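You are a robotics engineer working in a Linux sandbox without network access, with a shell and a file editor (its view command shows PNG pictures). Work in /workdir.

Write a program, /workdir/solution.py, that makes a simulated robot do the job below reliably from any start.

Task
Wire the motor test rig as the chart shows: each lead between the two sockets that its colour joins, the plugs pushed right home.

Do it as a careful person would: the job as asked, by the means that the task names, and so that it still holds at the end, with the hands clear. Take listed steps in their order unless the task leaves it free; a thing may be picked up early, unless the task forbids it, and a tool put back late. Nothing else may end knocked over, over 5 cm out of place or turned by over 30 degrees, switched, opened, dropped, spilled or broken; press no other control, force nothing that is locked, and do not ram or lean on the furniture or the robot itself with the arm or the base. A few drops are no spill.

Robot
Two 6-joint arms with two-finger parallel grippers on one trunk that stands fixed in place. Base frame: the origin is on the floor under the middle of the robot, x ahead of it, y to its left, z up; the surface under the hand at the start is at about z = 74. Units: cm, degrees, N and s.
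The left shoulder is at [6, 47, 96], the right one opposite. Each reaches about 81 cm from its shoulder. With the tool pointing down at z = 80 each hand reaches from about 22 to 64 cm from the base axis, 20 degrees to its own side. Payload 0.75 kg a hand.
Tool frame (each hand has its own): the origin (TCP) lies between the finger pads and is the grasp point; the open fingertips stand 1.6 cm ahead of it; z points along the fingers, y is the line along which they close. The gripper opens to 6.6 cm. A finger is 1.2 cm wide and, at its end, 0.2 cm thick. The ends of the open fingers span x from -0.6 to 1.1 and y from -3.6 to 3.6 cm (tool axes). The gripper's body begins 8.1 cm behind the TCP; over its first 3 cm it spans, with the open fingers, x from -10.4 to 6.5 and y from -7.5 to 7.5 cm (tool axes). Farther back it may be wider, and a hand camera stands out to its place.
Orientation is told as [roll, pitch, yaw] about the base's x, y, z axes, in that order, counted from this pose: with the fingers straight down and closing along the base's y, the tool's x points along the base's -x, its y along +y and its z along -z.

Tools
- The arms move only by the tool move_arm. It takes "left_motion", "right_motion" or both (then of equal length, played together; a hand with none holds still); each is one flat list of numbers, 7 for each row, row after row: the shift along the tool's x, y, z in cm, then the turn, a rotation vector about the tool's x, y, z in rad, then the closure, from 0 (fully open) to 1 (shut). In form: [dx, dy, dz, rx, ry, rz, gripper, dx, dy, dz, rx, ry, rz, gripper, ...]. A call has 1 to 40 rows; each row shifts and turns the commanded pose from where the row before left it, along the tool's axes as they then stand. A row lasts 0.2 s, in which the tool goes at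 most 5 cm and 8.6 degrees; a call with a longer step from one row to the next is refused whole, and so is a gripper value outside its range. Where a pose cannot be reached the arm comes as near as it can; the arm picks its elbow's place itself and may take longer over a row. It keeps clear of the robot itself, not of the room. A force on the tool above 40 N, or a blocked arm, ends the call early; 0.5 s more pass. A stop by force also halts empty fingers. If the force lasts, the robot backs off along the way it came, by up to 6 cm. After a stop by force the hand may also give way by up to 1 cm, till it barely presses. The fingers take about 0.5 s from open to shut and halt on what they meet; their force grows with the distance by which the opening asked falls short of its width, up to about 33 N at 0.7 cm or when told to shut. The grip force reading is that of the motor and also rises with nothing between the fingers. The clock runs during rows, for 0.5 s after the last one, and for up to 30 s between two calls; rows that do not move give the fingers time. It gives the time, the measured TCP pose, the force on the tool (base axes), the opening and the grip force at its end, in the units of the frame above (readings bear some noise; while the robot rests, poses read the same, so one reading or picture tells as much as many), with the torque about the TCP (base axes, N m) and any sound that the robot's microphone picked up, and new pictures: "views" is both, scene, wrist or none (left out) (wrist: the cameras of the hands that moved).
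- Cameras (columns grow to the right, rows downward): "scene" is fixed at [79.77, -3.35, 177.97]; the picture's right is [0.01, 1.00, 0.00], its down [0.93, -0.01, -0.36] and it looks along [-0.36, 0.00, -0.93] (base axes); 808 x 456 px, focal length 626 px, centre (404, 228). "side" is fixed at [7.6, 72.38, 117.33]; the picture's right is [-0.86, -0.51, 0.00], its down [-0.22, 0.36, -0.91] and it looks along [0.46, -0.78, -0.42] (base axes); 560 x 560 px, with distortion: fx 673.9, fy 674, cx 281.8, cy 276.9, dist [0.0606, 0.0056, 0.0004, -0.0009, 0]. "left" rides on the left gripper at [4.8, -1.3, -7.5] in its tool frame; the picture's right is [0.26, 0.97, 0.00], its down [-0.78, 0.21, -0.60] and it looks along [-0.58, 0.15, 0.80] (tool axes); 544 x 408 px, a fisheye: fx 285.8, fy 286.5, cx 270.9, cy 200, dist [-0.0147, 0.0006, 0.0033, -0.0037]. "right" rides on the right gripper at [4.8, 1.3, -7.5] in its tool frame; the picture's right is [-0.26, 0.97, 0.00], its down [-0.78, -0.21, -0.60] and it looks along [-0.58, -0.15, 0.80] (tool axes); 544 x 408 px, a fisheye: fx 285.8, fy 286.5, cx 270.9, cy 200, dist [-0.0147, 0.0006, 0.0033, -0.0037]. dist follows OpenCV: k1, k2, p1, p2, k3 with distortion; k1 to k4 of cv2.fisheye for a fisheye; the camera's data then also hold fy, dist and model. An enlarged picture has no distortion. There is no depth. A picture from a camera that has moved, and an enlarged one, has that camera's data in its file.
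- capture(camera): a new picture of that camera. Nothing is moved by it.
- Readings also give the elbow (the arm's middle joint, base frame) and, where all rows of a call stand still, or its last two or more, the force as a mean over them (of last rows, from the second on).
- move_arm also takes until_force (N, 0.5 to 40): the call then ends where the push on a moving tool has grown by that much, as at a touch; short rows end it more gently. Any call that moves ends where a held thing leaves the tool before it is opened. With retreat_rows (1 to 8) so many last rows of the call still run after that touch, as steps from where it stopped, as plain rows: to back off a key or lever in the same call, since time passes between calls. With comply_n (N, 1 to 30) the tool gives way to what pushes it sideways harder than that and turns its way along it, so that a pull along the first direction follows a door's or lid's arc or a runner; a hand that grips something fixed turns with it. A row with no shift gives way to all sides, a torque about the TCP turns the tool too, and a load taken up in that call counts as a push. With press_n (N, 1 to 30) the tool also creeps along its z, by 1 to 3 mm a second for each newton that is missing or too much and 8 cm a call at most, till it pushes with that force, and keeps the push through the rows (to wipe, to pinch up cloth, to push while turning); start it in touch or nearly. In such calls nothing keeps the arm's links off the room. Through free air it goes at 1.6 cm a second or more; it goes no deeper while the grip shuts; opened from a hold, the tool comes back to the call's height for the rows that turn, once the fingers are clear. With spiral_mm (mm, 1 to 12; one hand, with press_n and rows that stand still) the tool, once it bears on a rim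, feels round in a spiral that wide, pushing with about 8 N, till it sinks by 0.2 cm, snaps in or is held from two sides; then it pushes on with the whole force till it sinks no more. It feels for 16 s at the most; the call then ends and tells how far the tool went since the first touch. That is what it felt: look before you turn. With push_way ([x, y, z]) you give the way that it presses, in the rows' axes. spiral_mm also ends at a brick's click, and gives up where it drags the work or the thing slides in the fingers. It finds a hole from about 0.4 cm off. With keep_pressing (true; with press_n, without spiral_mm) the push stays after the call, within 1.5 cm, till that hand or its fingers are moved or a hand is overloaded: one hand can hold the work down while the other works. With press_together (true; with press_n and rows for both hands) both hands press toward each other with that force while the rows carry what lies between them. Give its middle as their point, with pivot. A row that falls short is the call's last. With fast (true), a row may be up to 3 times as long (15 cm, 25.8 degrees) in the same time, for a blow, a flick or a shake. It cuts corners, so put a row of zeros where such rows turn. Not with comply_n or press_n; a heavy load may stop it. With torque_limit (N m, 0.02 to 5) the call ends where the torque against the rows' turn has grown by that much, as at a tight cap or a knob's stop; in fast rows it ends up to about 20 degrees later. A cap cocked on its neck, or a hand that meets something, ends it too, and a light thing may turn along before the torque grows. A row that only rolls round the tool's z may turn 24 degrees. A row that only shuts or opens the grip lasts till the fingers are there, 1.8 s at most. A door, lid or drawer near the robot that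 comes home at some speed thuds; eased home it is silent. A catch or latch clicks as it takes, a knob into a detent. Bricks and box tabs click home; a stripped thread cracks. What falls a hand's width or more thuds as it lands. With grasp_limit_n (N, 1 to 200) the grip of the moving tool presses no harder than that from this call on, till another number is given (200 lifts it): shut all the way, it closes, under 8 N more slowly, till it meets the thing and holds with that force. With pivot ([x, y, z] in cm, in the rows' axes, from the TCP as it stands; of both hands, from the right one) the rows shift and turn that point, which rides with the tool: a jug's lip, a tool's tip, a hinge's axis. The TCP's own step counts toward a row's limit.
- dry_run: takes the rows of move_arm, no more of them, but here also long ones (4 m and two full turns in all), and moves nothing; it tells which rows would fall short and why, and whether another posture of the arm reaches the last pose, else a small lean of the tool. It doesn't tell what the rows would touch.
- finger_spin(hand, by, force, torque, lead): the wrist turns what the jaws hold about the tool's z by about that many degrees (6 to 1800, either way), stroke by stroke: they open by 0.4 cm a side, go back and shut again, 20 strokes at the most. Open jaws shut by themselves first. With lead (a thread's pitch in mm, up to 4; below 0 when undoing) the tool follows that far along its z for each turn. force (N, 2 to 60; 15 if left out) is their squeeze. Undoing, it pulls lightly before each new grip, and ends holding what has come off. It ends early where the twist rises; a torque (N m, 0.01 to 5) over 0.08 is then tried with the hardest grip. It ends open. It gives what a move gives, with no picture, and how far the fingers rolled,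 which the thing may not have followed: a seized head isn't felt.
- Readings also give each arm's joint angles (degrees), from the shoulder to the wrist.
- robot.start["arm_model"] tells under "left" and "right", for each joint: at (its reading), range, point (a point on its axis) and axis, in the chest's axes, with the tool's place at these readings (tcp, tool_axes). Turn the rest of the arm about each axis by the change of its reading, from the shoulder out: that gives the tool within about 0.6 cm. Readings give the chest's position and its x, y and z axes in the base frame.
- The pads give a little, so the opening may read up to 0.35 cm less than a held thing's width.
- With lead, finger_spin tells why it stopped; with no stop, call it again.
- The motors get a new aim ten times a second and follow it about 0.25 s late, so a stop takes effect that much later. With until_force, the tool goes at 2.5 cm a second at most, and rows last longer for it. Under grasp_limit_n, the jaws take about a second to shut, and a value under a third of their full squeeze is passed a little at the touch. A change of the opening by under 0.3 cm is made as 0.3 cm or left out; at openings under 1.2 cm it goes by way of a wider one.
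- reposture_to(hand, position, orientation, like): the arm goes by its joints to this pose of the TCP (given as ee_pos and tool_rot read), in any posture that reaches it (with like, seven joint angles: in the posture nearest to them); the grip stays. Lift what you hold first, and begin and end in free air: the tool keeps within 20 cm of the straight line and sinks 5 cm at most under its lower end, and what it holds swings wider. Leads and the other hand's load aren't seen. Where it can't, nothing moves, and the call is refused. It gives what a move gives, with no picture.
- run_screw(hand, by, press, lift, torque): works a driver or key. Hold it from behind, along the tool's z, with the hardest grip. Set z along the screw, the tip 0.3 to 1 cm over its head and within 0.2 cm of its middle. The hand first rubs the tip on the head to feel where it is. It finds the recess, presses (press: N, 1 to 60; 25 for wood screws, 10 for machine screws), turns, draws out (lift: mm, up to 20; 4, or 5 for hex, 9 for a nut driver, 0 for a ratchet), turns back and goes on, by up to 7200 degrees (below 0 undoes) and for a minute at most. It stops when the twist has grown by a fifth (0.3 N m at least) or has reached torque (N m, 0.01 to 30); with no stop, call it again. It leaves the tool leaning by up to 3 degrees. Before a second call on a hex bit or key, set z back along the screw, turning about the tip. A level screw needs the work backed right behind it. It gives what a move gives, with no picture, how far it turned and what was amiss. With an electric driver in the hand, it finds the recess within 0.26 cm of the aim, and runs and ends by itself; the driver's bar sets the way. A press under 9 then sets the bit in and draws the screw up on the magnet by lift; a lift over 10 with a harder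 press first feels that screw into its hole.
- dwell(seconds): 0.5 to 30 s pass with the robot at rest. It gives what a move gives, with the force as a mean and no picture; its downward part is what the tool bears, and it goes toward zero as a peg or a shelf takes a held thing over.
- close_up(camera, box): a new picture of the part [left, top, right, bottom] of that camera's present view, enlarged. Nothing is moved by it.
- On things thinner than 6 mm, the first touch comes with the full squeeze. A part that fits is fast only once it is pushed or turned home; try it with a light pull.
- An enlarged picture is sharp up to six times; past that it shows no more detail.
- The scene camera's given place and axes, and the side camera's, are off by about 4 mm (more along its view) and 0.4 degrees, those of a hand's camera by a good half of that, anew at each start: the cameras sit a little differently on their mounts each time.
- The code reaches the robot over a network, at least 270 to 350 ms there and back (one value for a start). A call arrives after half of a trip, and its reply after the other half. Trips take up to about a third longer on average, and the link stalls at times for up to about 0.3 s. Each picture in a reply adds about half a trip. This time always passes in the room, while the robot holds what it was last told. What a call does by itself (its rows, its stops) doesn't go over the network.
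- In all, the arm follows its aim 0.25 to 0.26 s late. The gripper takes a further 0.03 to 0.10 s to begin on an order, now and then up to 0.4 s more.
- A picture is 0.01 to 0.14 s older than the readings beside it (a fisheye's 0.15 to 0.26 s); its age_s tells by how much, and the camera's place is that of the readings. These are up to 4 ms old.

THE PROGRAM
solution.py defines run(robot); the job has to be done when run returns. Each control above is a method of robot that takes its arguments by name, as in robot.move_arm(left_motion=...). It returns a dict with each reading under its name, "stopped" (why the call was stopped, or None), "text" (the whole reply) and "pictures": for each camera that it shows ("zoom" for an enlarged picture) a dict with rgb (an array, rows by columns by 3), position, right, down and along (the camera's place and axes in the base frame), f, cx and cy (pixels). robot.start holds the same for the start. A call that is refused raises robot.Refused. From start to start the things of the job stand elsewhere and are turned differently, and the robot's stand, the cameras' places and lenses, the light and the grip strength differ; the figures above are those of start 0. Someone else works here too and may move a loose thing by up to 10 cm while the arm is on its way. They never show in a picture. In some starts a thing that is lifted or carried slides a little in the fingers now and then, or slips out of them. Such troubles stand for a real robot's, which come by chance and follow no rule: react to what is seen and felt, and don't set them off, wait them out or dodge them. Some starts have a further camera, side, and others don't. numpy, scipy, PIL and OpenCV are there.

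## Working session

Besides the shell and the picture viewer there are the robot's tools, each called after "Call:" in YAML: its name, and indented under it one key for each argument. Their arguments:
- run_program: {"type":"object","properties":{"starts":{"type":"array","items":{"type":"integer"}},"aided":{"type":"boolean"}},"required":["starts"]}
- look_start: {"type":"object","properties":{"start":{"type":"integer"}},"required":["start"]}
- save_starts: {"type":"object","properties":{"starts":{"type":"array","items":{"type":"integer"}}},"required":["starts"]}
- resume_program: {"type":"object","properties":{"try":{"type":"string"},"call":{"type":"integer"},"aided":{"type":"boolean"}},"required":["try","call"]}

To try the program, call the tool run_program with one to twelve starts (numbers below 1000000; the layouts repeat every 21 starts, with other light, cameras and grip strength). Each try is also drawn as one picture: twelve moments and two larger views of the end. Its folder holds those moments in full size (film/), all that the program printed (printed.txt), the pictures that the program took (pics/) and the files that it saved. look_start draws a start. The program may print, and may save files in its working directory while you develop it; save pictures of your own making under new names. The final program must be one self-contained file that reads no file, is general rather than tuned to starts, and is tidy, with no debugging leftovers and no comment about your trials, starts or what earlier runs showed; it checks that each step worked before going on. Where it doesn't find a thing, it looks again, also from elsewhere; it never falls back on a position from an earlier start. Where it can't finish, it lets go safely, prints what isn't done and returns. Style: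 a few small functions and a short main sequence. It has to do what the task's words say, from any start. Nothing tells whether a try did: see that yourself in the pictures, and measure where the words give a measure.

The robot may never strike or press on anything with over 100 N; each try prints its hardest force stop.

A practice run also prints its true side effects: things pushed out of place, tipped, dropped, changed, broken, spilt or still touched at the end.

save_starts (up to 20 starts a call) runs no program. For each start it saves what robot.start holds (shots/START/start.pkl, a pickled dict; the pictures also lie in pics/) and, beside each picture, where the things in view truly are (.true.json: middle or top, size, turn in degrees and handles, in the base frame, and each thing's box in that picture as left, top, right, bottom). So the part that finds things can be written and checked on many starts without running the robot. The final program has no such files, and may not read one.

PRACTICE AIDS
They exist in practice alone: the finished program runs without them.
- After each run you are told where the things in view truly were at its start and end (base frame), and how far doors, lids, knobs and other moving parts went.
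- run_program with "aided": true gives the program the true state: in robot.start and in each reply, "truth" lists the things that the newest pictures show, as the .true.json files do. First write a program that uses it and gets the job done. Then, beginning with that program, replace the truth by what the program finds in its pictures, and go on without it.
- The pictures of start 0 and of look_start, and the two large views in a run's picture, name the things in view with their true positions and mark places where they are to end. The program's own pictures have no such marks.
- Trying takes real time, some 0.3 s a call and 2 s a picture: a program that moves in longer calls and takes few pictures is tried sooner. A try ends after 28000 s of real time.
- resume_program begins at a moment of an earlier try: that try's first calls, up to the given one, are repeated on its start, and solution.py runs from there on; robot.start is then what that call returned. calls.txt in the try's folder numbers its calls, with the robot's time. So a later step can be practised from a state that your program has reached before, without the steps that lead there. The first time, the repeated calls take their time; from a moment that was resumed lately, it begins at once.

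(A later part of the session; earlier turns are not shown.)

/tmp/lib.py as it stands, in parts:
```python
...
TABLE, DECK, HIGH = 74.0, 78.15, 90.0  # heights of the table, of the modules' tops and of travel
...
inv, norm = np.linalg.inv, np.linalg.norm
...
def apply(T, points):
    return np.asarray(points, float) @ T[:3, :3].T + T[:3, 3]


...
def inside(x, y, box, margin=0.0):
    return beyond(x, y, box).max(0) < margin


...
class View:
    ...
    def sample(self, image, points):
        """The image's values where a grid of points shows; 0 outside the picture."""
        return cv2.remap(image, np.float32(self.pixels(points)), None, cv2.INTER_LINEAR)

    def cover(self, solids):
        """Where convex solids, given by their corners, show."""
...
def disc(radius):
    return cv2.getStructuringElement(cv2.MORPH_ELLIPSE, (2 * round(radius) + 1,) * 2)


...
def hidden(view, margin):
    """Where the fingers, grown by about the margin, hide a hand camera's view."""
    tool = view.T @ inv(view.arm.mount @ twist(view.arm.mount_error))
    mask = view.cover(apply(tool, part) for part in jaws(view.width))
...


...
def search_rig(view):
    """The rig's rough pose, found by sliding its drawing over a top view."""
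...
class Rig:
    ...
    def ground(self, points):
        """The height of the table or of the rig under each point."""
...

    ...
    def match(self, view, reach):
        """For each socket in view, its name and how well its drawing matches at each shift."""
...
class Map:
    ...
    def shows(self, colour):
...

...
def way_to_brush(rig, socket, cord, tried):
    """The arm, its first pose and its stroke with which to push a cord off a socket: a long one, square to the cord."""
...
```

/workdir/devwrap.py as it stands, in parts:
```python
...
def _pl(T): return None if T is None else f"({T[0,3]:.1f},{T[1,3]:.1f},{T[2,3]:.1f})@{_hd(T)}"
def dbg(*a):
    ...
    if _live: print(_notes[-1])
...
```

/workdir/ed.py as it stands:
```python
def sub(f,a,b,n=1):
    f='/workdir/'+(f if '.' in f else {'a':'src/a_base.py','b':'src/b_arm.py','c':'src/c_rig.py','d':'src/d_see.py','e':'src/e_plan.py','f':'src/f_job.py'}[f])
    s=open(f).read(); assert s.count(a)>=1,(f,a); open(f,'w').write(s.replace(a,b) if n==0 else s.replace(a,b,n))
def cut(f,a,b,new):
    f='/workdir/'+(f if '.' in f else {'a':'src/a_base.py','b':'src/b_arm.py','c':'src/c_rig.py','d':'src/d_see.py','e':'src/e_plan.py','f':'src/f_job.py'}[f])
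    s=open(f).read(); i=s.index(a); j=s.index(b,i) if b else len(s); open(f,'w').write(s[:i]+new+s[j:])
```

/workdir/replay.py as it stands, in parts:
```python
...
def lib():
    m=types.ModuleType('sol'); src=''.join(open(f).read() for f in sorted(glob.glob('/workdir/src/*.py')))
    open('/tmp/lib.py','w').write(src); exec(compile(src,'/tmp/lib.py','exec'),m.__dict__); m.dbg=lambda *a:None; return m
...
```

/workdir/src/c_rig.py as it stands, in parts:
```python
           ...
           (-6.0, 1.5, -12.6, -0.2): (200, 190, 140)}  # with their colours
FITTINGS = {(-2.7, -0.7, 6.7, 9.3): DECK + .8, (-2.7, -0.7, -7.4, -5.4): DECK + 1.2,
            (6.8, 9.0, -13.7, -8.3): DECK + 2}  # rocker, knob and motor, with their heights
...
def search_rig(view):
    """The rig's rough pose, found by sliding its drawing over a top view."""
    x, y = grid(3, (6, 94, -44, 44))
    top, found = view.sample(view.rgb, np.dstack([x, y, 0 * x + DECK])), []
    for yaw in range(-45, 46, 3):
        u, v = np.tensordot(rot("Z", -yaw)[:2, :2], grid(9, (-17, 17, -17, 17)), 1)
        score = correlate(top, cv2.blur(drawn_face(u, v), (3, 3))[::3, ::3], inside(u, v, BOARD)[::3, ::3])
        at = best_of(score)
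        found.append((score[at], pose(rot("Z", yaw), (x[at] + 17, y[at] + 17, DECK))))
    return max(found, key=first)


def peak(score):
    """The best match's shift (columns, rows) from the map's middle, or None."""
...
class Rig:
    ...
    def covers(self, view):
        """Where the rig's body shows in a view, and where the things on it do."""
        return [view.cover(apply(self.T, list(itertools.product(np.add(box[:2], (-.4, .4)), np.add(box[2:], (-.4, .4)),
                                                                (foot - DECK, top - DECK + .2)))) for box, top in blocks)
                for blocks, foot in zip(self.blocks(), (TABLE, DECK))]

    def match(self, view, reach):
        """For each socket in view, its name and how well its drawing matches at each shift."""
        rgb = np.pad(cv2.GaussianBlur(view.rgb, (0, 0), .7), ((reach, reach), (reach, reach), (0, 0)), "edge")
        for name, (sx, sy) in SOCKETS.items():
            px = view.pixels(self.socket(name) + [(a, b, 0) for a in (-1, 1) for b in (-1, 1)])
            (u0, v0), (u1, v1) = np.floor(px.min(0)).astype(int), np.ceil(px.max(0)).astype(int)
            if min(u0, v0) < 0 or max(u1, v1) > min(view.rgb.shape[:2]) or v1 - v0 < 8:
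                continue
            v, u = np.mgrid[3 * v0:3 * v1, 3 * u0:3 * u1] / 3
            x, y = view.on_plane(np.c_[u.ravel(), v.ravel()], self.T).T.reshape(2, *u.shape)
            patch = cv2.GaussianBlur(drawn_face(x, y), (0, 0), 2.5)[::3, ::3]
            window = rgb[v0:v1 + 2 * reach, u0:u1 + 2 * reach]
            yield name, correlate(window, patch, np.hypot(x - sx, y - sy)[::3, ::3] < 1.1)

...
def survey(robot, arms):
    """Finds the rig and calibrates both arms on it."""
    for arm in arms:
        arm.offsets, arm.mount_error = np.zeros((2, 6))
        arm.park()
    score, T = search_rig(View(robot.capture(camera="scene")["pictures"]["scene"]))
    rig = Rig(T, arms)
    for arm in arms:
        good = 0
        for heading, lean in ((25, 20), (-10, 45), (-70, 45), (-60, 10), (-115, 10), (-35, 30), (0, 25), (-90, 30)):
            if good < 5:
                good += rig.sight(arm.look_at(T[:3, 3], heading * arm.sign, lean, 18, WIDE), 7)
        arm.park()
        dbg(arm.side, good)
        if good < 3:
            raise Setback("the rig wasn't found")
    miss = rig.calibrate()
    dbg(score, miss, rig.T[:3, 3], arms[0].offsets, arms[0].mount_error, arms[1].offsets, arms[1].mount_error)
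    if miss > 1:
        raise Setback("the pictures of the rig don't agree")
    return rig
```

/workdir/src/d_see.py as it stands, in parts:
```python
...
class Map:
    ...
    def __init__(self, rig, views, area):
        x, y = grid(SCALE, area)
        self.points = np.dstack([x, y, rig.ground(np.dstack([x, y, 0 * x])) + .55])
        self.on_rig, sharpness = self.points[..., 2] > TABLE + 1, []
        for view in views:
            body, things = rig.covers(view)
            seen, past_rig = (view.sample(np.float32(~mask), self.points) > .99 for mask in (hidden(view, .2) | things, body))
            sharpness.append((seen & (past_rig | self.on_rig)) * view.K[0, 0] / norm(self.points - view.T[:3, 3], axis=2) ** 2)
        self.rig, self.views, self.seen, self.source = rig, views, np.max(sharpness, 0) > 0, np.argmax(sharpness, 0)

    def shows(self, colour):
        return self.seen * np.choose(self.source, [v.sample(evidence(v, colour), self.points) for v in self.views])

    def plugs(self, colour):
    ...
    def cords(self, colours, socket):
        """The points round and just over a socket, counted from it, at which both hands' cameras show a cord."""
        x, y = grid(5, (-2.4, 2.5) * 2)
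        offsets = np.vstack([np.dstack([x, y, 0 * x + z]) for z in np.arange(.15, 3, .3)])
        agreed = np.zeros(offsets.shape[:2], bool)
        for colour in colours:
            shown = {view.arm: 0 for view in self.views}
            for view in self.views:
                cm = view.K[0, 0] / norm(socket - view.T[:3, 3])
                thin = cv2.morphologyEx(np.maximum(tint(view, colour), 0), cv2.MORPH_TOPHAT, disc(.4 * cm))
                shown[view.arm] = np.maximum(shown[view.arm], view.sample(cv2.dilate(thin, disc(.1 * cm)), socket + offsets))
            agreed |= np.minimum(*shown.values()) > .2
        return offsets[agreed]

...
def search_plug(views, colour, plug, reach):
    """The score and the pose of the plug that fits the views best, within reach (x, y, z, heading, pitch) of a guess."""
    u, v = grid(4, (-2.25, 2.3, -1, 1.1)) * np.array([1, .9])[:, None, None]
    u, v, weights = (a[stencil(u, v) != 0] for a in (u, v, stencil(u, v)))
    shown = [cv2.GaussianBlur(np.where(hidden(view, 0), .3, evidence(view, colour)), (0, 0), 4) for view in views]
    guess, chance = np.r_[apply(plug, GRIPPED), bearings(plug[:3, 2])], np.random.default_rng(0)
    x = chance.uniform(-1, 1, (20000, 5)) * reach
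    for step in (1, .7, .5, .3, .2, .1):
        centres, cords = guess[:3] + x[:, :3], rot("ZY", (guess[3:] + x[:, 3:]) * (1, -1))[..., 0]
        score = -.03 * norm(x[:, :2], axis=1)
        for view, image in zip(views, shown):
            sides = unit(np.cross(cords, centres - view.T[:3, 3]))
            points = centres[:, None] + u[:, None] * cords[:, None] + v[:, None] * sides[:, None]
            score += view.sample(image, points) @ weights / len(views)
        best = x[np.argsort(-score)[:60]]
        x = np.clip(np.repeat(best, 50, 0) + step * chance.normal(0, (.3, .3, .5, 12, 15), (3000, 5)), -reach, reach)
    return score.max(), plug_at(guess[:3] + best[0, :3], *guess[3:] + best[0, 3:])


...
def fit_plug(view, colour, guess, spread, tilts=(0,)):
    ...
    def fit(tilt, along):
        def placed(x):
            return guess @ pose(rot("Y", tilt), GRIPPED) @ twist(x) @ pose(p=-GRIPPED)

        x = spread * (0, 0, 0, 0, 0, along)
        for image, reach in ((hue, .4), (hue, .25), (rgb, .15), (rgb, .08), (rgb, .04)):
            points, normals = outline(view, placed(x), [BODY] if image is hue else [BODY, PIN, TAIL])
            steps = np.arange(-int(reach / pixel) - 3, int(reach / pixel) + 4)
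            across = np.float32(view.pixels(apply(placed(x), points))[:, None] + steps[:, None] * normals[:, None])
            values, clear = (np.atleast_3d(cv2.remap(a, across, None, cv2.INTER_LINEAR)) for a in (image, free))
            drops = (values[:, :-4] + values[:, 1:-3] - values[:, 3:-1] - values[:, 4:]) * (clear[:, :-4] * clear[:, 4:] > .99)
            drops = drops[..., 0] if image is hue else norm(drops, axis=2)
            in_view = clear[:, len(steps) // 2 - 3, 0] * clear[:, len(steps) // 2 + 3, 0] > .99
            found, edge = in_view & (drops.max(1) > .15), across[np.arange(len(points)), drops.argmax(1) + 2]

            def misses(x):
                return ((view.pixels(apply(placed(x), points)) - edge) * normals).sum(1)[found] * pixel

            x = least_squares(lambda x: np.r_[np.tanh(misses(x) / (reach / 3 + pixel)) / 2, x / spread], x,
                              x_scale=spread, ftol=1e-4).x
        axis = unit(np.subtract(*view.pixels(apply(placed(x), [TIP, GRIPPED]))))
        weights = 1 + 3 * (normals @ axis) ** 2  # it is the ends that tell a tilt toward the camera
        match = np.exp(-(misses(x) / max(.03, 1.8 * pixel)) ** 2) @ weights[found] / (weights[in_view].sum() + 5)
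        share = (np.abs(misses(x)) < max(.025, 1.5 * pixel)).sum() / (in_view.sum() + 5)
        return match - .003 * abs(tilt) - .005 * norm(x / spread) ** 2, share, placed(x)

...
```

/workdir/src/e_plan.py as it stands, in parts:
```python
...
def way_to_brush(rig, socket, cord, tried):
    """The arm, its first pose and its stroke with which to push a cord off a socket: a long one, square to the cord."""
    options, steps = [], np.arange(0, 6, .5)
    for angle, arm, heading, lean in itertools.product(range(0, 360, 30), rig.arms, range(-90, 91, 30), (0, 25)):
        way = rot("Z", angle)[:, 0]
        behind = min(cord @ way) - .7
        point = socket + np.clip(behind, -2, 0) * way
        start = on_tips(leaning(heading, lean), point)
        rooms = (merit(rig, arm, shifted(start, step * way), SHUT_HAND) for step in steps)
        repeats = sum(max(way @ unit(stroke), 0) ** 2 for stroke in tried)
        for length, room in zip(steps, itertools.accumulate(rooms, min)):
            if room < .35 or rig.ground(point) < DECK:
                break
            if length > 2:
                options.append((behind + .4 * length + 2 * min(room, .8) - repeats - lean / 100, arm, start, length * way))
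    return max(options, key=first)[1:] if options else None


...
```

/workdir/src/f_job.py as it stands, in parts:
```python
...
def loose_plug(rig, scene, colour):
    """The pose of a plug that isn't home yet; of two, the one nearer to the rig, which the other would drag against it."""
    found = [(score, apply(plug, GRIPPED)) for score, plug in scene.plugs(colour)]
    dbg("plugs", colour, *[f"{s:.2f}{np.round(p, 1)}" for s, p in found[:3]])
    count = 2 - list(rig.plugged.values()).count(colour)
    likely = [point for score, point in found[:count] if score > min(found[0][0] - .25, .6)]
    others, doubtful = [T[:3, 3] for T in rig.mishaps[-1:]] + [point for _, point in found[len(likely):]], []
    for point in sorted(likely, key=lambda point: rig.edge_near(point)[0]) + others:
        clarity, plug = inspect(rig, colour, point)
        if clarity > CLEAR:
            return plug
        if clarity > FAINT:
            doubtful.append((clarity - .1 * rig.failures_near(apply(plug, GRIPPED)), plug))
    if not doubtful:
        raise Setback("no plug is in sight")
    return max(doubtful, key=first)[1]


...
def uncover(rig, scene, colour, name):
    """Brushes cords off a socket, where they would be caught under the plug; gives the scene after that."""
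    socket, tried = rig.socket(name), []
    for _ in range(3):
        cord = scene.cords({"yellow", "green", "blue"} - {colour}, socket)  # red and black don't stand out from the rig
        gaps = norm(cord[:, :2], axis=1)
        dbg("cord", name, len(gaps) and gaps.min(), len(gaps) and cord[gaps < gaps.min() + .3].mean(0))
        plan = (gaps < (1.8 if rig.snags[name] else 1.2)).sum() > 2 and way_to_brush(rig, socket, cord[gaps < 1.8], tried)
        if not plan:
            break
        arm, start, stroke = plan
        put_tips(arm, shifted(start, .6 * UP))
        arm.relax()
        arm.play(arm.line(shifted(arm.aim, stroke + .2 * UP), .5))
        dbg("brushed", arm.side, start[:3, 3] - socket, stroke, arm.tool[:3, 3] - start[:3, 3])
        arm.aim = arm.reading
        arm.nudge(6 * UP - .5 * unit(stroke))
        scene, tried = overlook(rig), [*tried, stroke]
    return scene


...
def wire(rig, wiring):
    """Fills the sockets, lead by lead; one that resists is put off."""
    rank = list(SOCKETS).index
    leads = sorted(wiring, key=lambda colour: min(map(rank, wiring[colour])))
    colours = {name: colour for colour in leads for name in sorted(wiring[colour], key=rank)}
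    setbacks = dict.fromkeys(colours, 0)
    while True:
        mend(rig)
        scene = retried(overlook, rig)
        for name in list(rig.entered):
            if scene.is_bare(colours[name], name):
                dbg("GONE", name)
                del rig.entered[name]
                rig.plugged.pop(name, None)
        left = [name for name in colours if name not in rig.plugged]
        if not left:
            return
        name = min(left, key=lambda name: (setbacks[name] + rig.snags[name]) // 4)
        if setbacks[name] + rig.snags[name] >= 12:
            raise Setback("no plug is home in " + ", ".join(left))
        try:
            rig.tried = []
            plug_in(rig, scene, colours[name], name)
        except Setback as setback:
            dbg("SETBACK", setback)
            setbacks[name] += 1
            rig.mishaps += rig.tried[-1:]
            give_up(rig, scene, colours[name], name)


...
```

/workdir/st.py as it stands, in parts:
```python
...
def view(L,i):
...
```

```bash
cd /workdir && python3 - <<'E'
from ed import *
cut('c','FITTINGS = {','CHART =','''CONTROLS = {(-2.7, -0.7, 6.7, 9.3): DECK + .8, (-2.7, -0.7, -7.4, -5.4): DECK + 1.2}  # rocker and knob, with their heights
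FITTINGS = {**CONTROLS, (6.8, 9.0, -13.7, -8.3): DECK + 2}  # and the motor
''')
sub('e','''            if room < .35 or rig.ground(point) < DECK:
                break''','''            x, y, _ = apply(inv(rig.T), point + length * way)
            if room < .35 or rig.ground(point) < DECK or any(inside(x, y, box, 1.2) for box in CONTROLS):
                break''')
sub('f','''            dbg("SETBACK", setback)
''','''            dbg("SETBACK", setback)
            print(f"{name}: {setback}; trying anew.")
''')
E
cat > final.py <<'E'
import glob,re,ast,sys
s=''.join(open(f).read() for f in sorted(glob.glob('/workdir/src/*.py')))
L=[l for l in s.split('\n') if not re.match(r'\s*(if "sank" not in self.stopped: )?dbg\(',l)]
s='\n'.join(L)
s=s.replace('    score, T = search_rig(','    T = search_rig(').replace('    return max(found, key=first)\n\n\ndef peak','    return max(found, key=first)[1]\n\n\ndef peak')
assert 'dbg' not in s and '_truth' not in s and '_pl(' not in s
ast.parse(s); open(sys.argv[1],'w').write(s)
for i,l in enumerate(L):
    if len(l)>120: print('long',i+1,len(l),l.strip()[:60])
E
python3 final.py /tmp/final.py; wc -l /tmp/final.py; python3 t_br2.py | grep -c None
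```

```text
long 381 123 CONTROLS = {(-2.7, -0.7, 6.7, 9.3): DECK + .8, (-2.7, -0.7, 
long 460 121 (foot - DECK, top - DECK + .2)))) for box, top in blocks)
long 639 126 seen, past_rig = (view.sample(np.float32(~mask), self.points
long 640 127 sharpness.append((seen & (past_rig | self.on_rig)) * view.K[
long 668 125 shown[view.arm] = np.maximum(shown[view.arm], view.sample(cv
long 681 121 """The score and the pose of the plug that fits the views be
long 745 127 drops = (values[:, :-4] + values[:, 1:-3] - values[:, 3:-1] 
long 906 123 options.append((behind + .4 * length + 2 * min(room, .8) - r
long 1015 123 """The pose of a plug that isn't home yet; of two, the one n
long 1161 122 plan = (gaps < (1.8 if rig.snags[name] else 1.2)).sum() > 2 
1424 /tmp/final.py
3
```

```bash
cd /workdir && grep -l Traceback runs/03*/notes.txt runs/04*/notes.txt; python3 - <<'E'
from ed import *
sub('c','''DECK + 1.2}  # rocker and knob, with their heights''','''DECK + 1.2}  # rocker and knob, to their tops''')
cut('c','''        return [view.cover(apply(self.T, list(''','''    def match(self''','''        def corners(box, foot, top):
            x, y = np.reshape(box, (2, 2)) + (-.4, .4)
            return apply(self.T, list(itertools.product(x, y, (foot - DECK, top - DECK + .2))))

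        return [view.cover(corners(box, foot, top) for box, top in blocks)
                for blocks, foot in zip(self.blocks(), (TABLE, DECK))]

''')
cut('d','''            seen, past_rig = (''','''    def shows(self''','''            seen, past_rig = (view.sample(np.float32(~mask), self.points) > .99
                              for mask in (hidden(view, .2) | things, body))
            detail = view.K[0, 0] / norm(self.points - view.T[:3, 3], axis=2) ** 2
            sharpness.append((seen & (past_rig | self.on_rig)) * detail)
        self.rig, self.views, self.seen, self.source = rig, views, np.max(sharpness, 0) > 0, np.argmax(sharpness, 0)

''')
sub('d','''                shown[view.arm] = np.maximum(shown[view.arm], view.sample(cv2.dilate(thin, disc(.1 * cm)), socket + offsets))''',
'''                there = view.sample(cv2.dilate(thin, disc(.1 * cm)), socket + offsets)
                shown[view.arm] = np.maximum(shown[view.arm], there)''')
sub('d','''The score and the pose of the plug that fits the views best, within reach (x, y, z, heading, pitch) of a guess.''','''The score and pose of the plug that fits the views best, within reach (x, y, z, heading, pitch) of a guess.''')
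sub('d','''            drops = (values[:, :-4] + values[:, 1:-3] - values[:, 3:-1] - values[:, 4:]) * (clear[:, :-4] * clear[:, 4:] > .99)
            drops = drops[..., 0] if''','''            drops = values[:, :-4] + values[:, 1:-3] - values[:, 3:-1] - values[:, 4:]
            drops *= clear[:, :-4] * clear[:, 4:] > .99
            drops = drops[..., 0] if''')
sub('e','''                options.append((behind + .4 * length + 2 * min(room, .8) - repeats - lean / 100, arm, start, length * way))''',
'''                worth = behind + .4 * length + 2 * min(room, .8) - repeats - lean / 100
                options.append((worth, arm, start, length * way))''')
sub('f','''The pose of a plug that isn't home yet; of two, the one nearer to the rig, which the other would drag against it.''','''The pose of a plug that isn't home yet; of two, that nearer to the rig, where the other would drag it.''')
sub('f','''        plan = (gaps < (1.8 if rig.snags[name] else 1.2)).sum() > 2 and way_to_brush(rig, socket, cord[gaps < 1.8], tried)''',
'''        in_the_way = (gaps < (1.8 if rig.snags[name] else 1.2)).sum() > 2
        plan = in_the_way and way_to_brush(rig, socket, cord[gaps < 1.8], tried)''')
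sub('f','''        except Setback as setback:
            dbg("SETBACK"''','''        except (Setback, ValueError, cv2.error) as setback:  # the last two: a fit has broken down
            dbg("SETBACK"''')
E
python3 final.py /tmp/final.py; sed -n '/^# -* finding plugs/,$p' /tmp/final.py
```

```text
runs/040_start108/notes.txt
# ---------------------------------------------------------------- finding plugs

# How far a plug may be from where it is expected: reaches for search_plug, and spreads for fit_plug.
ANYHOW, CLOSE = np.array([3.5, 3.5, 2, 180, 45]), np.array([1.5, 1.5, .01, 35, .1])
LOOSE, LYING = np.array([15, 8, 15, .3, .3, .3]), np.array([15, 2, 10, .1, .4, .4])
FAINT, CLEAR = 1, 1.25  # how clearly a plug has to show to be tried for want of a better one, and at once
IN_HAND, UPRIGHT = np.array([2, 7, 1.5, .25, .1, .6]), np.array([2, 2, 5, .15, .15, .4])


def overlook(rig):
    """Parks both hands and maps the table with their cameras."""
    views = []
    for arm in rig.arms:
        arm.park()
    for arm in rig.arms:
        views += [arm.look(box) for box in HALVES]
        x, y = grid(1, (28, 60, -45, 45))
        table = np.dstack([x, y, 0 * x + TABLE])
        arm.table_colour = np.median(np.vstack([
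            view.sample(view.rgb, table)[view.sample(np.float32(~hidden(view, .3) & ~rig.covers(view)[0]), table) > .99]
            for view in views[-2:]]), 0)
    return Map(rig, views, (21, 68, rig.T[1, 3] - 45, rig.T[1, 3] + 55))


def read_chart(rig):
    for across, arm in itertools.product((0, -9, 9), rig.arms):
        wiring = wiring_in(arm.look_at(apply(rig.T, (24, across, 7)), -20 * arm.sign, 62, 38, (100, 0, 444, 240)), rig)
        arm.park()
        if wiring:
            return wiring
    raise Setback("the chart couldn't be read")


def call_up(rig, arm):
    """Clears the way for an arm."""
    for other in rig.arms:
        if other is not arm:
            other.park()


def is_loose(rig, point):
    """Whether something at this point can be a loose plug, rather than a part of the rig or of the chart."""
    x, y, _ = apply(inv(rig.T), point)
    return not inside(x, y, CHART, -3) and not any(inside(x, y, box, .4) for box, _ in rig.blocks()[1])


def inspect(rig, colour, point):
    """How clearly three pictures show a loose plug near a point, and its pose; its cord may have raised it."""
    point, views = np.r_[point[:2], rig.ground(point) + 1.5], []
    over = max((pose(leaning(heading, lean), (*point[:2], HIGH + 1)) @ pose(p=(back + lean / 4, 0, 0))
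                for heading in (-45, 0, 45) for lean in (0, 15, 30) for back in (3, 7)),
               key=lambda T: min(max(arm.ease(T) for arm in rig.arms), 12))
    arm = max(rig.arms, key=lambda arm: arm.ease(over) + 5 * (arm.tool[2, 3] < HIGH))
    call_up(rig, arm)
    arm.open_to(6.6)
    for shift in ((2, 5, 0), (2, -5, 0), (-5, 0, 0)):
        arm.travel(over @ pose(p=shift), 2)
        views.append(arm.zoom_on(point, 12))
    score, plug = search_plug(views, colour, plug_at(point, 0, 30), ANYHOW)
    shares, poses = zip(*(fit_plug(view, colour, plug, LOOSE) for view in views))
    fits = [(view, T) for view, T, share in zip(views, poses, shares) if share > .35]
    point, axis = triangulate(*zip(*fits)) if len(fits) > 1 else (apply(plug, GRIPPED), plug[:3, 2])
    clarity = max(sum(sorted(shares)[1:]), 2 * (score > (.6 if len(fits) > 1 else .85))) * is_loose(rig, point)
    heading, pitch = bearings(axis)
    pitch *= pitch > 8 or point[2] > TABLE + .8
    return clarity, plug_at((*point[:2], max(point[2], TABLE + .5)), heading, pitch)


def loose_plug(rig, scene, colour):
    """The pose of a plug that isn't home yet; of two, that nearer to the rig, where the other would drag it."""
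    found = [(score, apply(plug, GRIPPED)) for score, plug in scene.plugs(colour)]
    count = 2 - list(rig.plugged.values()).count(colour)
    likely = [point for score, point in found[:count] if score > min(found[0][0] - .25, .6)]
    others, doubtful = [T[:3, 3] for T in rig.mishaps[-1:]] + [point for _, point in found[len(likely):]], []
    for point in sorted(likely, key=lambda point: rig.edge_near(point)[0]) + others:
        clarity, plug = inspect(rig, colour, point)
        if clarity > CLEAR:
            return plug
        if clarity > FAINT:
            doubtful.append((clarity - .1 * rig.failures_near(apply(plug, GRIPPED)), plug))
    if not doubtful:
        raise Setback("no plug is in sight")
    return max(doubtful, key=first)[1]


def find_near(arm, colour, plug):
    """The pose of a plug that is expected just ahead of the open fingers."""
    view = arm.look(NEAR)
    score, T = search_plug([view], colour, plug, CLOSE)
    share, T = fit_plug(view, colour, T, LYING)
    if share < .35 and score < .8:
        raise Setback("the plug isn't where it seemed to be")
    return plug_at(apply(T, GRIPPED), bearings(T[:3, 2])[0], bearings(plug[:3, 2])[1])


def find_held(arm, colour):
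    """Notes the pose of the plug in the hand; tells whether it showed well enough for that."""
    if arm.width < .85:
        raise Setback("the plug slipped out")
    share, plug = fit_plug(arm.look(HELD), colour, arm.plug, IN_HAND, (0, 15, 30))
    if share > .5:
        arm.held = inv(arm.tool) @ plug
    return share > .5


def is_home(rig, arm, colour, name, least):
    """Whether the plug that stands in a socket, between the open fingers, shows no gap under it; and at least
    so much of its outline."""
    view, home = arm.look(HELD), rig.entered[name][1]
    share, plug = fit_plug(view, colour, shifted(home, .2 * UP), UPRIGHT)
    ray, off = plug[:3, 3] - view.T[:3, 3], plug[:3, 3] - home[:3, 3]
    gap = off[2] - ray[2] * (off[:2] @ ray[:2]) / (ray[:2] @ ray[:2]) / 2
    shown, way = way_to_socket(rig, view, name, plug[:3, 3])
    return share > least and (gap < .22 and way @ home[:3, 0] < .17 if shown > .27 else gap < .13)


# ---------------------------------------------------------------- getting hold of a plug

def pick(rig, arm, colour, plug, deeper):
    """Closes the fingers on a plug; with their tips down on the ground, if that is at most so much deeper."""
    arm.open_to(AJAR + .8)
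    arm.travel(backed(plug @ inv(arm.held), 4))
    arm.settle(shifted(plug @ inv(arm.held), 1.5 * UP), .3, PINCH)
    plug = find_near(arm, colour, plug)
    tool = plug @ inv(arm.held)
    tips = apply(tool, np.vstack(jaws(AJAR, [FINGERTIP])))
    arm.open_to(AJAR)
    arm.settle(shifted(tool, .5 * UP), .2, PINCH)
    if min(tips[:, 2] - rig.ground(tips)) < deeper:
        arm.press_down()
    else:
        arm.settle(backed(tool, -.25), .2, PINCH)
    arm.open_to(0, 4)
    arm.relax()


def put_tips(arm, tool):
    """Sets the tips of the shut fingers down, from a pose just over the ground."""
    arm.open_to(0)
    arm.travel(backed(tool, 3))
    arm.settle(tool, .2, PINCH)
    arm.press_down(2)


def rake(rig, arm, plug, spot):
    """Drags a plug toward a spot with the fingertips."""
    point, way = apply(plug, GRIPPED), unit((spot - plug)[:3, 3])
    put_tips(arm, on_tips((plug @ inv(arm.held))[:3, :3], point - .6 * way + UP))
    arm.drag(shifted(arm.aim, 5 * way), 2)
    arm.aim = arm.reading
    arm.nudge(5 * UP)


def set_down(rig, arm, spot):
    """Lowers the held plug onto a spot; gives the pose in which it lies."""
    rig.tried.append(spot @ inv(arm.held))
    rig.laid.append((apply(spot, GRIPPED), bearings(spot[:3, 2])[0]))
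    arm.travel(shifted(rig.tried[-1], 3 * UP))
    arm.settle(shifted(rig.tried[-1], UP), .5, PINCH)
    arm.press_down()
    arm.relax()
    return plug_at((*apply(arm.plug, GRIPPED)[:2], spot[2, 3]), bearings(arm.plug[:3, 2])[0])


def turn_grip(arm, plug):
    """Turns the hand about a plug that has been set down, into the default hold, with the lightest of grips."""
    arm.squeeze(3)
    arm.held = hold()
    arm.head_for(shifted(plug @ inv(arm.held), .3 * UP))
    arm.press_down()
    arm.regrip()
    arm.relax()


def let_go(arm):
    arm.open_to(AJAR + .3, 2)
    arm.draw_back(5)


def fetch(rig, scene, colour, name):
    """Gets a plug into the default hold, by way of spots on the table where need be; gives the arm that has it."""
    plug = loose_plug(rig, scene, colour)
    for _ in range(3):
        move, arm, held, spot = next_move(rig, scene, colour, name, plug)
        call_up(rig, arm)
        arm.held, rig.tried, keeps = held, [plug @ inv(held)], move in ("take", "turn")
        if move == "rake":
            rig.mishaps += rig.tried
            rake(rig, arm, plug, spot)
        else:
            pick(rig, arm, colour, plug, .5 if keeps else 1.5)
            if not (.9 if keeps else .1) < arm.width < 1.3:
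                raise Setback("the fingers didn't close on the plug alone")
            if move != "take":
                spot = set_down(rig, arm, spot)
            if move == "turn":
                turn_grip(arm, spot)
            if keeps:
                return arm
            let_go(arm)
        rig.tried = []
        clarity, plug = inspect(rig, colour, apply(spot, GRIPPED))
        if clarity < CLEAR:
            break
    raise Setback("the plug didn't stay where it was put")


# ---------------------------------------------------------------- plugging in

def uncover(rig, scene, colour, name):
    """Brushes cords off a socket, where they would be caught under the plug; gives the scene after that."""
    socket, tried = rig.socket(name), []
    for _ in range(3):
        cord = scene.cords({"yellow", "green", "blue"} - {colour}, socket)  # red and black don't stand out from the rig
        gaps = norm(cord[:, :2], axis=1)
        in_the_way = (gaps < (1.8 if rig.snags[name] else 1.2)).sum() > 2
        plan = in_the_way and way_to_brush(rig, socket, cord[gaps < 1.8], tried)
        if not plan:
            break
        arm, start, stroke = plan
        put_tips(arm, shifted(start, .6 * UP))
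        arm.relax()
        arm.play(arm.line(shifted(arm.aim, stroke + .2 * UP), .5))
        arm.aim = arm.reading
        arm.nudge(6 * UP - .5 * unit(stroke))
        scene, tried = overlook(rig), [*tried, stroke]
    return scene


def depth(arm, home):
    return home[2, 3] - apply(arm.plug, TIP)[2]


def over(arm, home, shift):
    """The tool's pose in which the held plug's tip is just over the rig, so far from its socket.

    Pressed down, it will stray outward; so it is held a little inward."""
    inward = unit((arm.shoulder - home[:3, 3]) * (1, 1, 0))
    return shifted(home, shift + .12 * inward + .3 * UP) @ pose(p=-TIP) @ inv(arm.held)


def hover(arm, tool, within):
    """Comes to a pose from above, as it will go on. To make up for a badly turned plug, the hand would lie too low."""
    if not 28 < np.degrees(np.arccos(-tool[2, 2])) < 65:
        raise Setback("the plug has turned in the fingers")
    arm.head_for(shifted(tool, 1.2 * UP), 1)
    arm.settle(tool, within, apply(arm.held, TIP))


def shove(arm, forces, enough=lambda: False):
    """Pushes ever harder on a plug in its socket, rocking it, till that is enough."""
    for step, force in enumerate(forces):
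        if enough():
            break
        arm.bear(rot("Z", 135 * step) @ (5 * (step > 2), 0, force))
    arm.relax()


def come_aside(rig, arm, name, home):
    """Lowers the plug off to one side of its socket. From there its body will push away a cord that crosses over."""
    sides = [over(arm, home, rot("Z", angle + 110 * rig.snags[name]) @ (3, 0, 1.2)) for angle in range(0, 360, 20)]
    side = max(sides, key=lambda tool: min(merit(rig, arm, tool), ROOMY))
    arm.head_for(shifted(side, 7 * UP), 1)
    hover(arm, side, .4)


def touch_down(rig, arm, colour, name, home):
    """Sets the pin down beside the socket, where the picture shows how far off it is. Gives the plug's pose
    at home as the arm reads it, and the doubt about that in mm."""
    shifts = [rot("Z", angle) @ (.7, 0, 0) for angle in range(0, 360, 30)]
    besides = [over(arm, home, shift) for shift in shifts if rig.ground(home[:3, 3] + 3 * shift) == DECK]
    hover(arm, max(besides, key=lambda tool: merit(rig, arm, shifted(tool, -.85 * UP))), .25)
    arm.press_down()
    find_held(arm, colour)
    tip = apply(arm.plug, TIP)
    shown, way = way_to_socket(rig, arm.view, name, tip)
    arm.relax()
    arm.nudge(2 * UP)
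    if abs(tip[2] - DECK) > .35:
        return home, 6
    return (pose(home[:3, :3], tip + way), 3) if shown > .3 else (shifted(home, (tip[2] - DECK) * UP), 6)


def ease_in(arm, home):
    """Pushes the pin on into its socket. Where it wedges in the mouth, the plug is tilted to and fro about its tip."""
    tip = arm.held @ pose(p=TIP)
    side = np.sign((apply(arm.plug, TIP) - home[:3, 3]) @ home[:3, 0])
    for turn in (10 * side, -18 * side, 0):
        shove(arm, (14, 20), lambda: arm.snapped or not .45 < depth(arm, home) < 1.7)
        if not (turn and .45 < depth(arm, home) < .8):
            break
        arm.drag(arm.aim @ tip @ pose(rot("Y", turn)) @ inv(tip), 5)


def enter(rig, arm, colour, name, home, doubt):
    """Lets the pin feel its way into the socket; tells whether it is in, else lifts it off again."""
    hover(arm, over(arm, home, 0), .1)
    arm.snapped = False
    rig.snapped.discard(name)
    arm.press_down(6, spiral_mm=doubt)
    ease_in(arm, home)
    if depth(arm, home) < .45:
        arm.nudge(4 * UP)
        return False
    sure = norm((apply(arm.plug, TIP) - home[:3, 3])[:2]) < .35 or (find_held(arm, colour) and arm.plug[2, 2] < -.97)
    rig.entered[name] = arm, pose(home[:3, :3], (*apply(arm.plug, (0, 0, 1))[:2], home[2, 3]))
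    if sure and depth(arm, home) > .7:
        return True
    arm.nudge(4 * UP)
    del rig.entered[name]
    raise Setback("the pin didn't go in straight")


def insert(rig, arm, colour, name):
    """Carries the plug that has been picked up to its socket and gets the pin in."""
    arm.nudge(5 * UP)
    seen = find_held(arm, colour)
    seat = best_grasp(rig, [arm], seats(rig, name), [arm.held])[2]
    rig.tried.append(seat @ inv(arm.held))
    arm.travel(shifted(rig.tried[-1], 8 * UP), 2)
    for _ in range(3):
        if not (find_held(arm, colour) or seen):
            raise Setback("the plug lies askew in the fingers")
        if rig.snags[name]:
            come_aside(rig, arm, name, seat)
        if enter(rig, arm, colour, name, *touch_down(rig, arm, colour, name, seat)):
            return
    raise Setback("the pin didn't find the socket")


def approach(rig, arm, home):
    """Brings the open fingers up to a plug that stands in its socket."""
    call_up(rig, arm)
    tool = shifted(home, UP) @ inv(hold())
    arm.open_to(AJAR + .8)
    arm.travel(backed(tool, 4))
    arm.settle(backed(tool, 2), .3, PINCH)


def reach_round(arm, home):
    arm.held = hold()
    arm.open_to(AJAR, 3)
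    arm.settle(shifted(home, .45 * UP) @ inv(arm.held), .15, PINCH)


def push_home(rig, colour, name):
    """Pushes the plug that stands in a socket right home; one that stops short, as on a cord, is pulled out again.

    It is taken anew for each push: let go, it rights itself, and tilted it would jam."""
    arm, home = rig.entered[name]
    for pushes in range(4):
        reach_round(arm, home)
        if name in rig.snapped and is_home(rig, arm, colour, name, .45 if pushes < 2 else .25):
            return
        arm.open_to(0, 4)
        if arm.width < .5:
            del rig.entered[name]
        if not .9 < arm.width < 1.3:
            raise Setback("the plug couldn't be taken in its socket")
        if pushes < 3:
            shove(arm, (14, 21, 26, 29, 31, 33)[:4 + 2 * pushes], lambda: arm.snapped or depth(arm, home) > 1.7)
            if arm.snapped:  # it snaps in a little short of home
                rig.snapped.add(name)
                shove(arm, (14, 23))
            arm.snapped = False
    shove(arm, (-10, -16, -21, -25, -28, -28, -28), lambda: depth(arm, home) < -.2)
    if depth(arm, home) < .3 and arm.width > .85:
        del rig.entered[name]
        rig.snags[name] += 1
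    raise Setback("the plug stops short of home")


def plug_in(rig, scene, colour, name):
    if name in rig.entered:
        arm, home = rig.entered[name]
        approach(rig, arm, home)
    else:
        arm = fetch(rig, uncover(rig, scene, colour, name), colour, name)
        insert(rig, arm, colour, name)
    push_home(rig, colour, name)
    rig.plugged[name], rig.laid = colour, []
    let_go(arm)


def push_again(rig, name):
    """Pushes once more on a plug that was home, if a hand has room for that."""
    colour = rig.plugged.pop(name)
    room, arm, seat, _ = best_grasp(rig, rig.arms, seats(rig, name), [hold()])
    rig.plugged[name] = colour
    if room > 0:
        with contextlib.suppress(Setback):
            approach(rig, arm, seat)
            reach_round(arm, seat)
            arm.open_to(0, 4)
            shove(arm, (14, 20, 24), lambda: arm.width < .9 or depth(arm, seat) > 1.9)
        let_go(arm)


def mend(rig):
    """If a hand has been caught on a cord, it may have drawn plugs out a little."""
    if any(arm.tugged for arm in rig.arms):
        for name in list(rig.plugged):
            push_again(rig, name)
        for arm in rig.arms:
            arm.tugged = False


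def put_aside(rig, scene, colour, arm):
    """Brings the held plug down on the table; tilted, if the hand has no room to lay it flat."""
    places = spots(rig, scene, colour, arm.plug)
    for holds in ([arm.held], [hold()], HOLDS):
        spot, held = best_spot(rig, places, arm, holds, lambda _: 1)
        if spot is not None:
            arm.held = held
            arm.draw_back(5)
            set_down(rig, arm, spot)
            return


def give_up(rig, scene, colour, name):
    """Frees the hands after a setback. A plug is left in its socket or on the table, not in the air or on the rig."""
    for arm in rig.arms:
        if arm.grip == 1:
            arm.relax()
            if name not in rig.entered and arm.width > .2 and apply(arm.tool, PINCH)[2] > TABLE + 3:
                with contextlib.suppress(Setback):
                    put_aside(rig, scene, colour, arm)
            let_go(arm)


# ---------------------------------------------------------------- the job

def retried(step, *arguments):
    for _ in range(2):
        with contextlib.suppress(Setback):
            return step(*arguments)
    return step(*arguments)


def wire(rig, wiring):
    """Fills the sockets, lead by lead; one that resists is put off."""
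    rank = list(SOCKETS).index
    leads = sorted(wiring, key=lambda colour: min(map(rank, wiring[colour])))
    colours = {name: colour for colour in leads for name in sorted(wiring[colour], key=rank)}
    setbacks = dict.fromkeys(colours, 0)
    while True:
        mend(rig)
        scene = retried(overlook, rig)
        for name in list(rig.entered):
            if scene.is_bare(colours[name], name):
                del rig.entered[name]
                rig.plugged.pop(name, None)
        left = [name for name in colours if name not in rig.plugged]
        if not left:
            return
        name = min(left, key=lambda name: (setbacks[name] + rig.snags[name]) // 4)
        if setbacks[name] + rig.snags[name] >= 12:
            raise Setback("no plug is home in " + ", ".join(left))
        try:
            rig.tried = []
            plug_in(rig, scene, colours[name], name)
        except (Setback, ValueError, cv2.error) as setback:  # the last two: a fit has broken down
            print(f"{name}: {setback}; trying anew.")
            setbacks[name] += 1
            rig.mishaps += rig.tried[-1:]
            give_up(rig, scene, colours[name], name)


def run(robot):
    arms = [Arm(robot, side) for side in ("left", "right")]
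    try:
        rig = retried(survey, robot, arms)
        retried(overlook, rig)
        wire(rig, retried(read_chart, rig))
        print("All five leads are plugged in as the chart shows.")
    except Setback as setback:
        print("The wiring isn't finished:", setback)
        for arm in arms:
            with contextlib.suppress(Setback):
                arm.park()
```

```bash
cd /workdir && cat > t_gap4.py <<'E'
from st import *
import re,glob
R=[]
for run in sorted(glob.glob('runs/03[3-9]_*')+glob.glob('runs/04*')):
    for l in open(run+'/notes.txt'):
        mm=re.match(r'\[(\d+)\] gap (\S+) (\S+) (\S+) (\S+) \[(.*?)\] \[(.*?)\] \[(.*?)\] (\S+) T\[(.*?)\]',l)
        if mm:
            z=float(mm[10].split(',')[2]); hz=float(mm[6].split()[2]); off=np.array(mm[7].split(),float)
            R.append((z,float(mm[5]),float(mm[9]),hz-78.15,off[2],float(mm[8].split()[0]),run[5:],int(mm[1]),mm[2]))
A=np.array([r[:6] for r in R]); G=A[:,0]<79.35; B=(A[:,0]>79.45)&(A[:,0]<79.55)
print('home z',A[:,3].mean(),A[:,3].std())
for w in (0,.25,.5,.75,1):
    x=A[:,2]+w*A[:,3]; print(w,'good',x[G].mean().round(3),x[G].std().round(3),np.percentile(x[G],[95,99]),'bad',x[B].mean().round(3),x[B].std().round(3),np.sort(x[B])[:6])
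H=A[:,1]<=.27
for w in (0,.5):
    x=A[:,2]+w*A[:,3]; print('hidden',w,'good',np.sort(x[G&H])[::-1][:14],'bad',np.sort(x[B&H])[:10])
import collections
print(collections.Counter(r[8] for r,g,h in zip(R,G,H) if g and h))
print([ (r[6],r[7]) for r,g,h in zip(R,G,H) if g and h][::4])
E
python3 t_gap4.py
```

```text
home z 0.03410468319558662 0.07576213359692673
0 good -0.048 0.065 [0.05 0.11] bad 0.214 0.078 [-0.03  0.11  0.12  0.13  0.13  0.14]
0.25 good -0.04 0.062 [0.06 0.12] bad 0.221 0.064 [0.   0.12 0.15 0.16 0.16 0.16]
0.5 good -0.031 0.064 [0.07 0.12] bad 0.228 0.055 [0.03 0.12 0.15 0.17 0.17 0.17]
0.75 good -0.023 0.072 [0.1  0.16] bad 0.234 0.054 [0.07 0.12 0.15 0.17 0.17 0.17]
1 good -0.014 0.083 [0.12 0.19] bad 0.241 0.06 [0.1  0.12 0.14 0.16 0.16 0.17]
hidden 0 good [0.34 0.24 0.11 0.11 0.09 0.08 0.06 0.06 0.05 0.04 0.04 0.04 0.03 0.03] bad [-0.03  0.13  0.15  0.15  0.16  0.18  0.18  0.19  0.19  0.2 ]
hidden 0.5 good [0.36 0.26 0.22 0.12 0.11 0.1  0.09 0.09 0.07 0.05 0.05 0.04 0.04 0.04] bad [0.03 0.17 0.17 0.17 0.18 0.18 0.19 0.22 0.22 0.23]
Counter({'SUPPLY_-': 17, 'METER_COM': 14, 'MOTOR_-': 13, 'MOTOR_+': 5, 'METER_A': 4, 'SPEED_LOW': 4, 'SPEED_WIPER': 2})
[('034_start1', 98), ('034_start15', 488), ('035_start44', 406), ('035_start48', 631), ('035_start53', 679), ('036_start63', 492), ('036_start72', 457), ('036_start79', 273), ('036_start82', 203), ('037_start86', 524), ('037_start92', 679), ('037_start99', 645), ('038_start105', 496), ('041_start126', 584), ('041_start132', 750)]
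```

```bash
cd /workdir && ls && wc -l src/*.py && cat final.py && cat build.sh
```

```text
build.sh
cal.pkl
cal2.pkl
chk.py
col.py
devlib.py
devwrap.py
e10.py
e11.py
e12.py
e8.py
e9.py
ed.py
face.png
final.py
fr.py
fric.py
gap3.pkl
gaps.pkl
geo.py
gone.pkl
held.pkl
hist.py
home.pkl
ins.py
insp.pkl
jseq.py
kin.py
lands.py
last.sh
look.pkl
m.py
mk_held.py
mk_tilt.py
mk_tilt2.py
mont.py
nt.sh
nthere.py
old
pics
pics.py
play.py
replay.py
resume.py
resume2.py
runs
seg.sh
shots
sm.py
snaps.py
solution.py
sounds.py
src
st.py
start0
stats.py
stiff.py
stiff2.py
t_br.py
t_br2.py
t_c2.py
t_c3.py
t_chart.py
t_cord.py
t_cord2.py
t_fake.py
t_fit.py
t_gap0.py
t_gap1.py
t_gap2.py
t_gap3.py
t_gap4.py
t_gone.py
t_h2.py
t_h3.py
t_h4.py
t_half.py
t_held.py
t_home.py
t_lift.py
t_loop.py
t_loop2.py
t_map.py
t_merit.py
t_next.py
t_nm.py
t_order.py
t_order2.py
t_plan.py
t_pr.py
t_push.py
t_push2.py
t_rank.py
t_s1.py
t_s2.py
t_s3.py
t_s4.py
t_seat.py
t_snap2.py
t_sock.py
t_spots.py
t_stand.py
t_tilt.py
t_tl1.py
t_tl2.py
t_tl3.py
t_tl4.py
t_tl5.py
t_tl6.py
t_tmp.py
t_tmp2.py
t_touch.py
t_v1.py
t_v2.py
t_v3.py
tilt.pkl
tilt2.pkl
tilt3.pkl
tl.py
trk.py
trk2.py
v
vis.py
wayp.py
x_again.py
x_half.py
x_trap.py
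  136 src/a_base.py
  232 src/b_arm.py
  176 src/c_rig.py
  244 src/d_see.py
  168 src/e_plan.py
  509 src/f_job.py
 1465 total
import glob,re,ast,sys
s=''.join(open(f).read() for f in sorted(glob.glob('/workdir/src/*.py')))
L=[l for l in s.split('\n') if not re.match(r'\s*(if "sank" not in self.stopped: )?dbg\(',l)]
s='\n'.join(L)
s=s.replace('    score, T = search_rig(','    T = search_rig(').replace('    return max(found, key=first)\n\n\ndef peak','    return max(found, key=first)[1]\n\n\ndef peak')
assert 'dbg' not in s and '_truth' not in s and '_pl(' not in s
ast.parse(s); open(sys.argv[1],'w').write(s)
for i,l in enumerate(L):
    if len(l)>120: print('long',i+1,len(l),l.strip()[:60])
cd /workdir; cat src/*.py $1 devwrap.py > solution.py; python3 -m pyflakes solution.py 2>/dev/null || python3 -c "import ast;ast.parse(open('/workdir/solution.py').read())"
```

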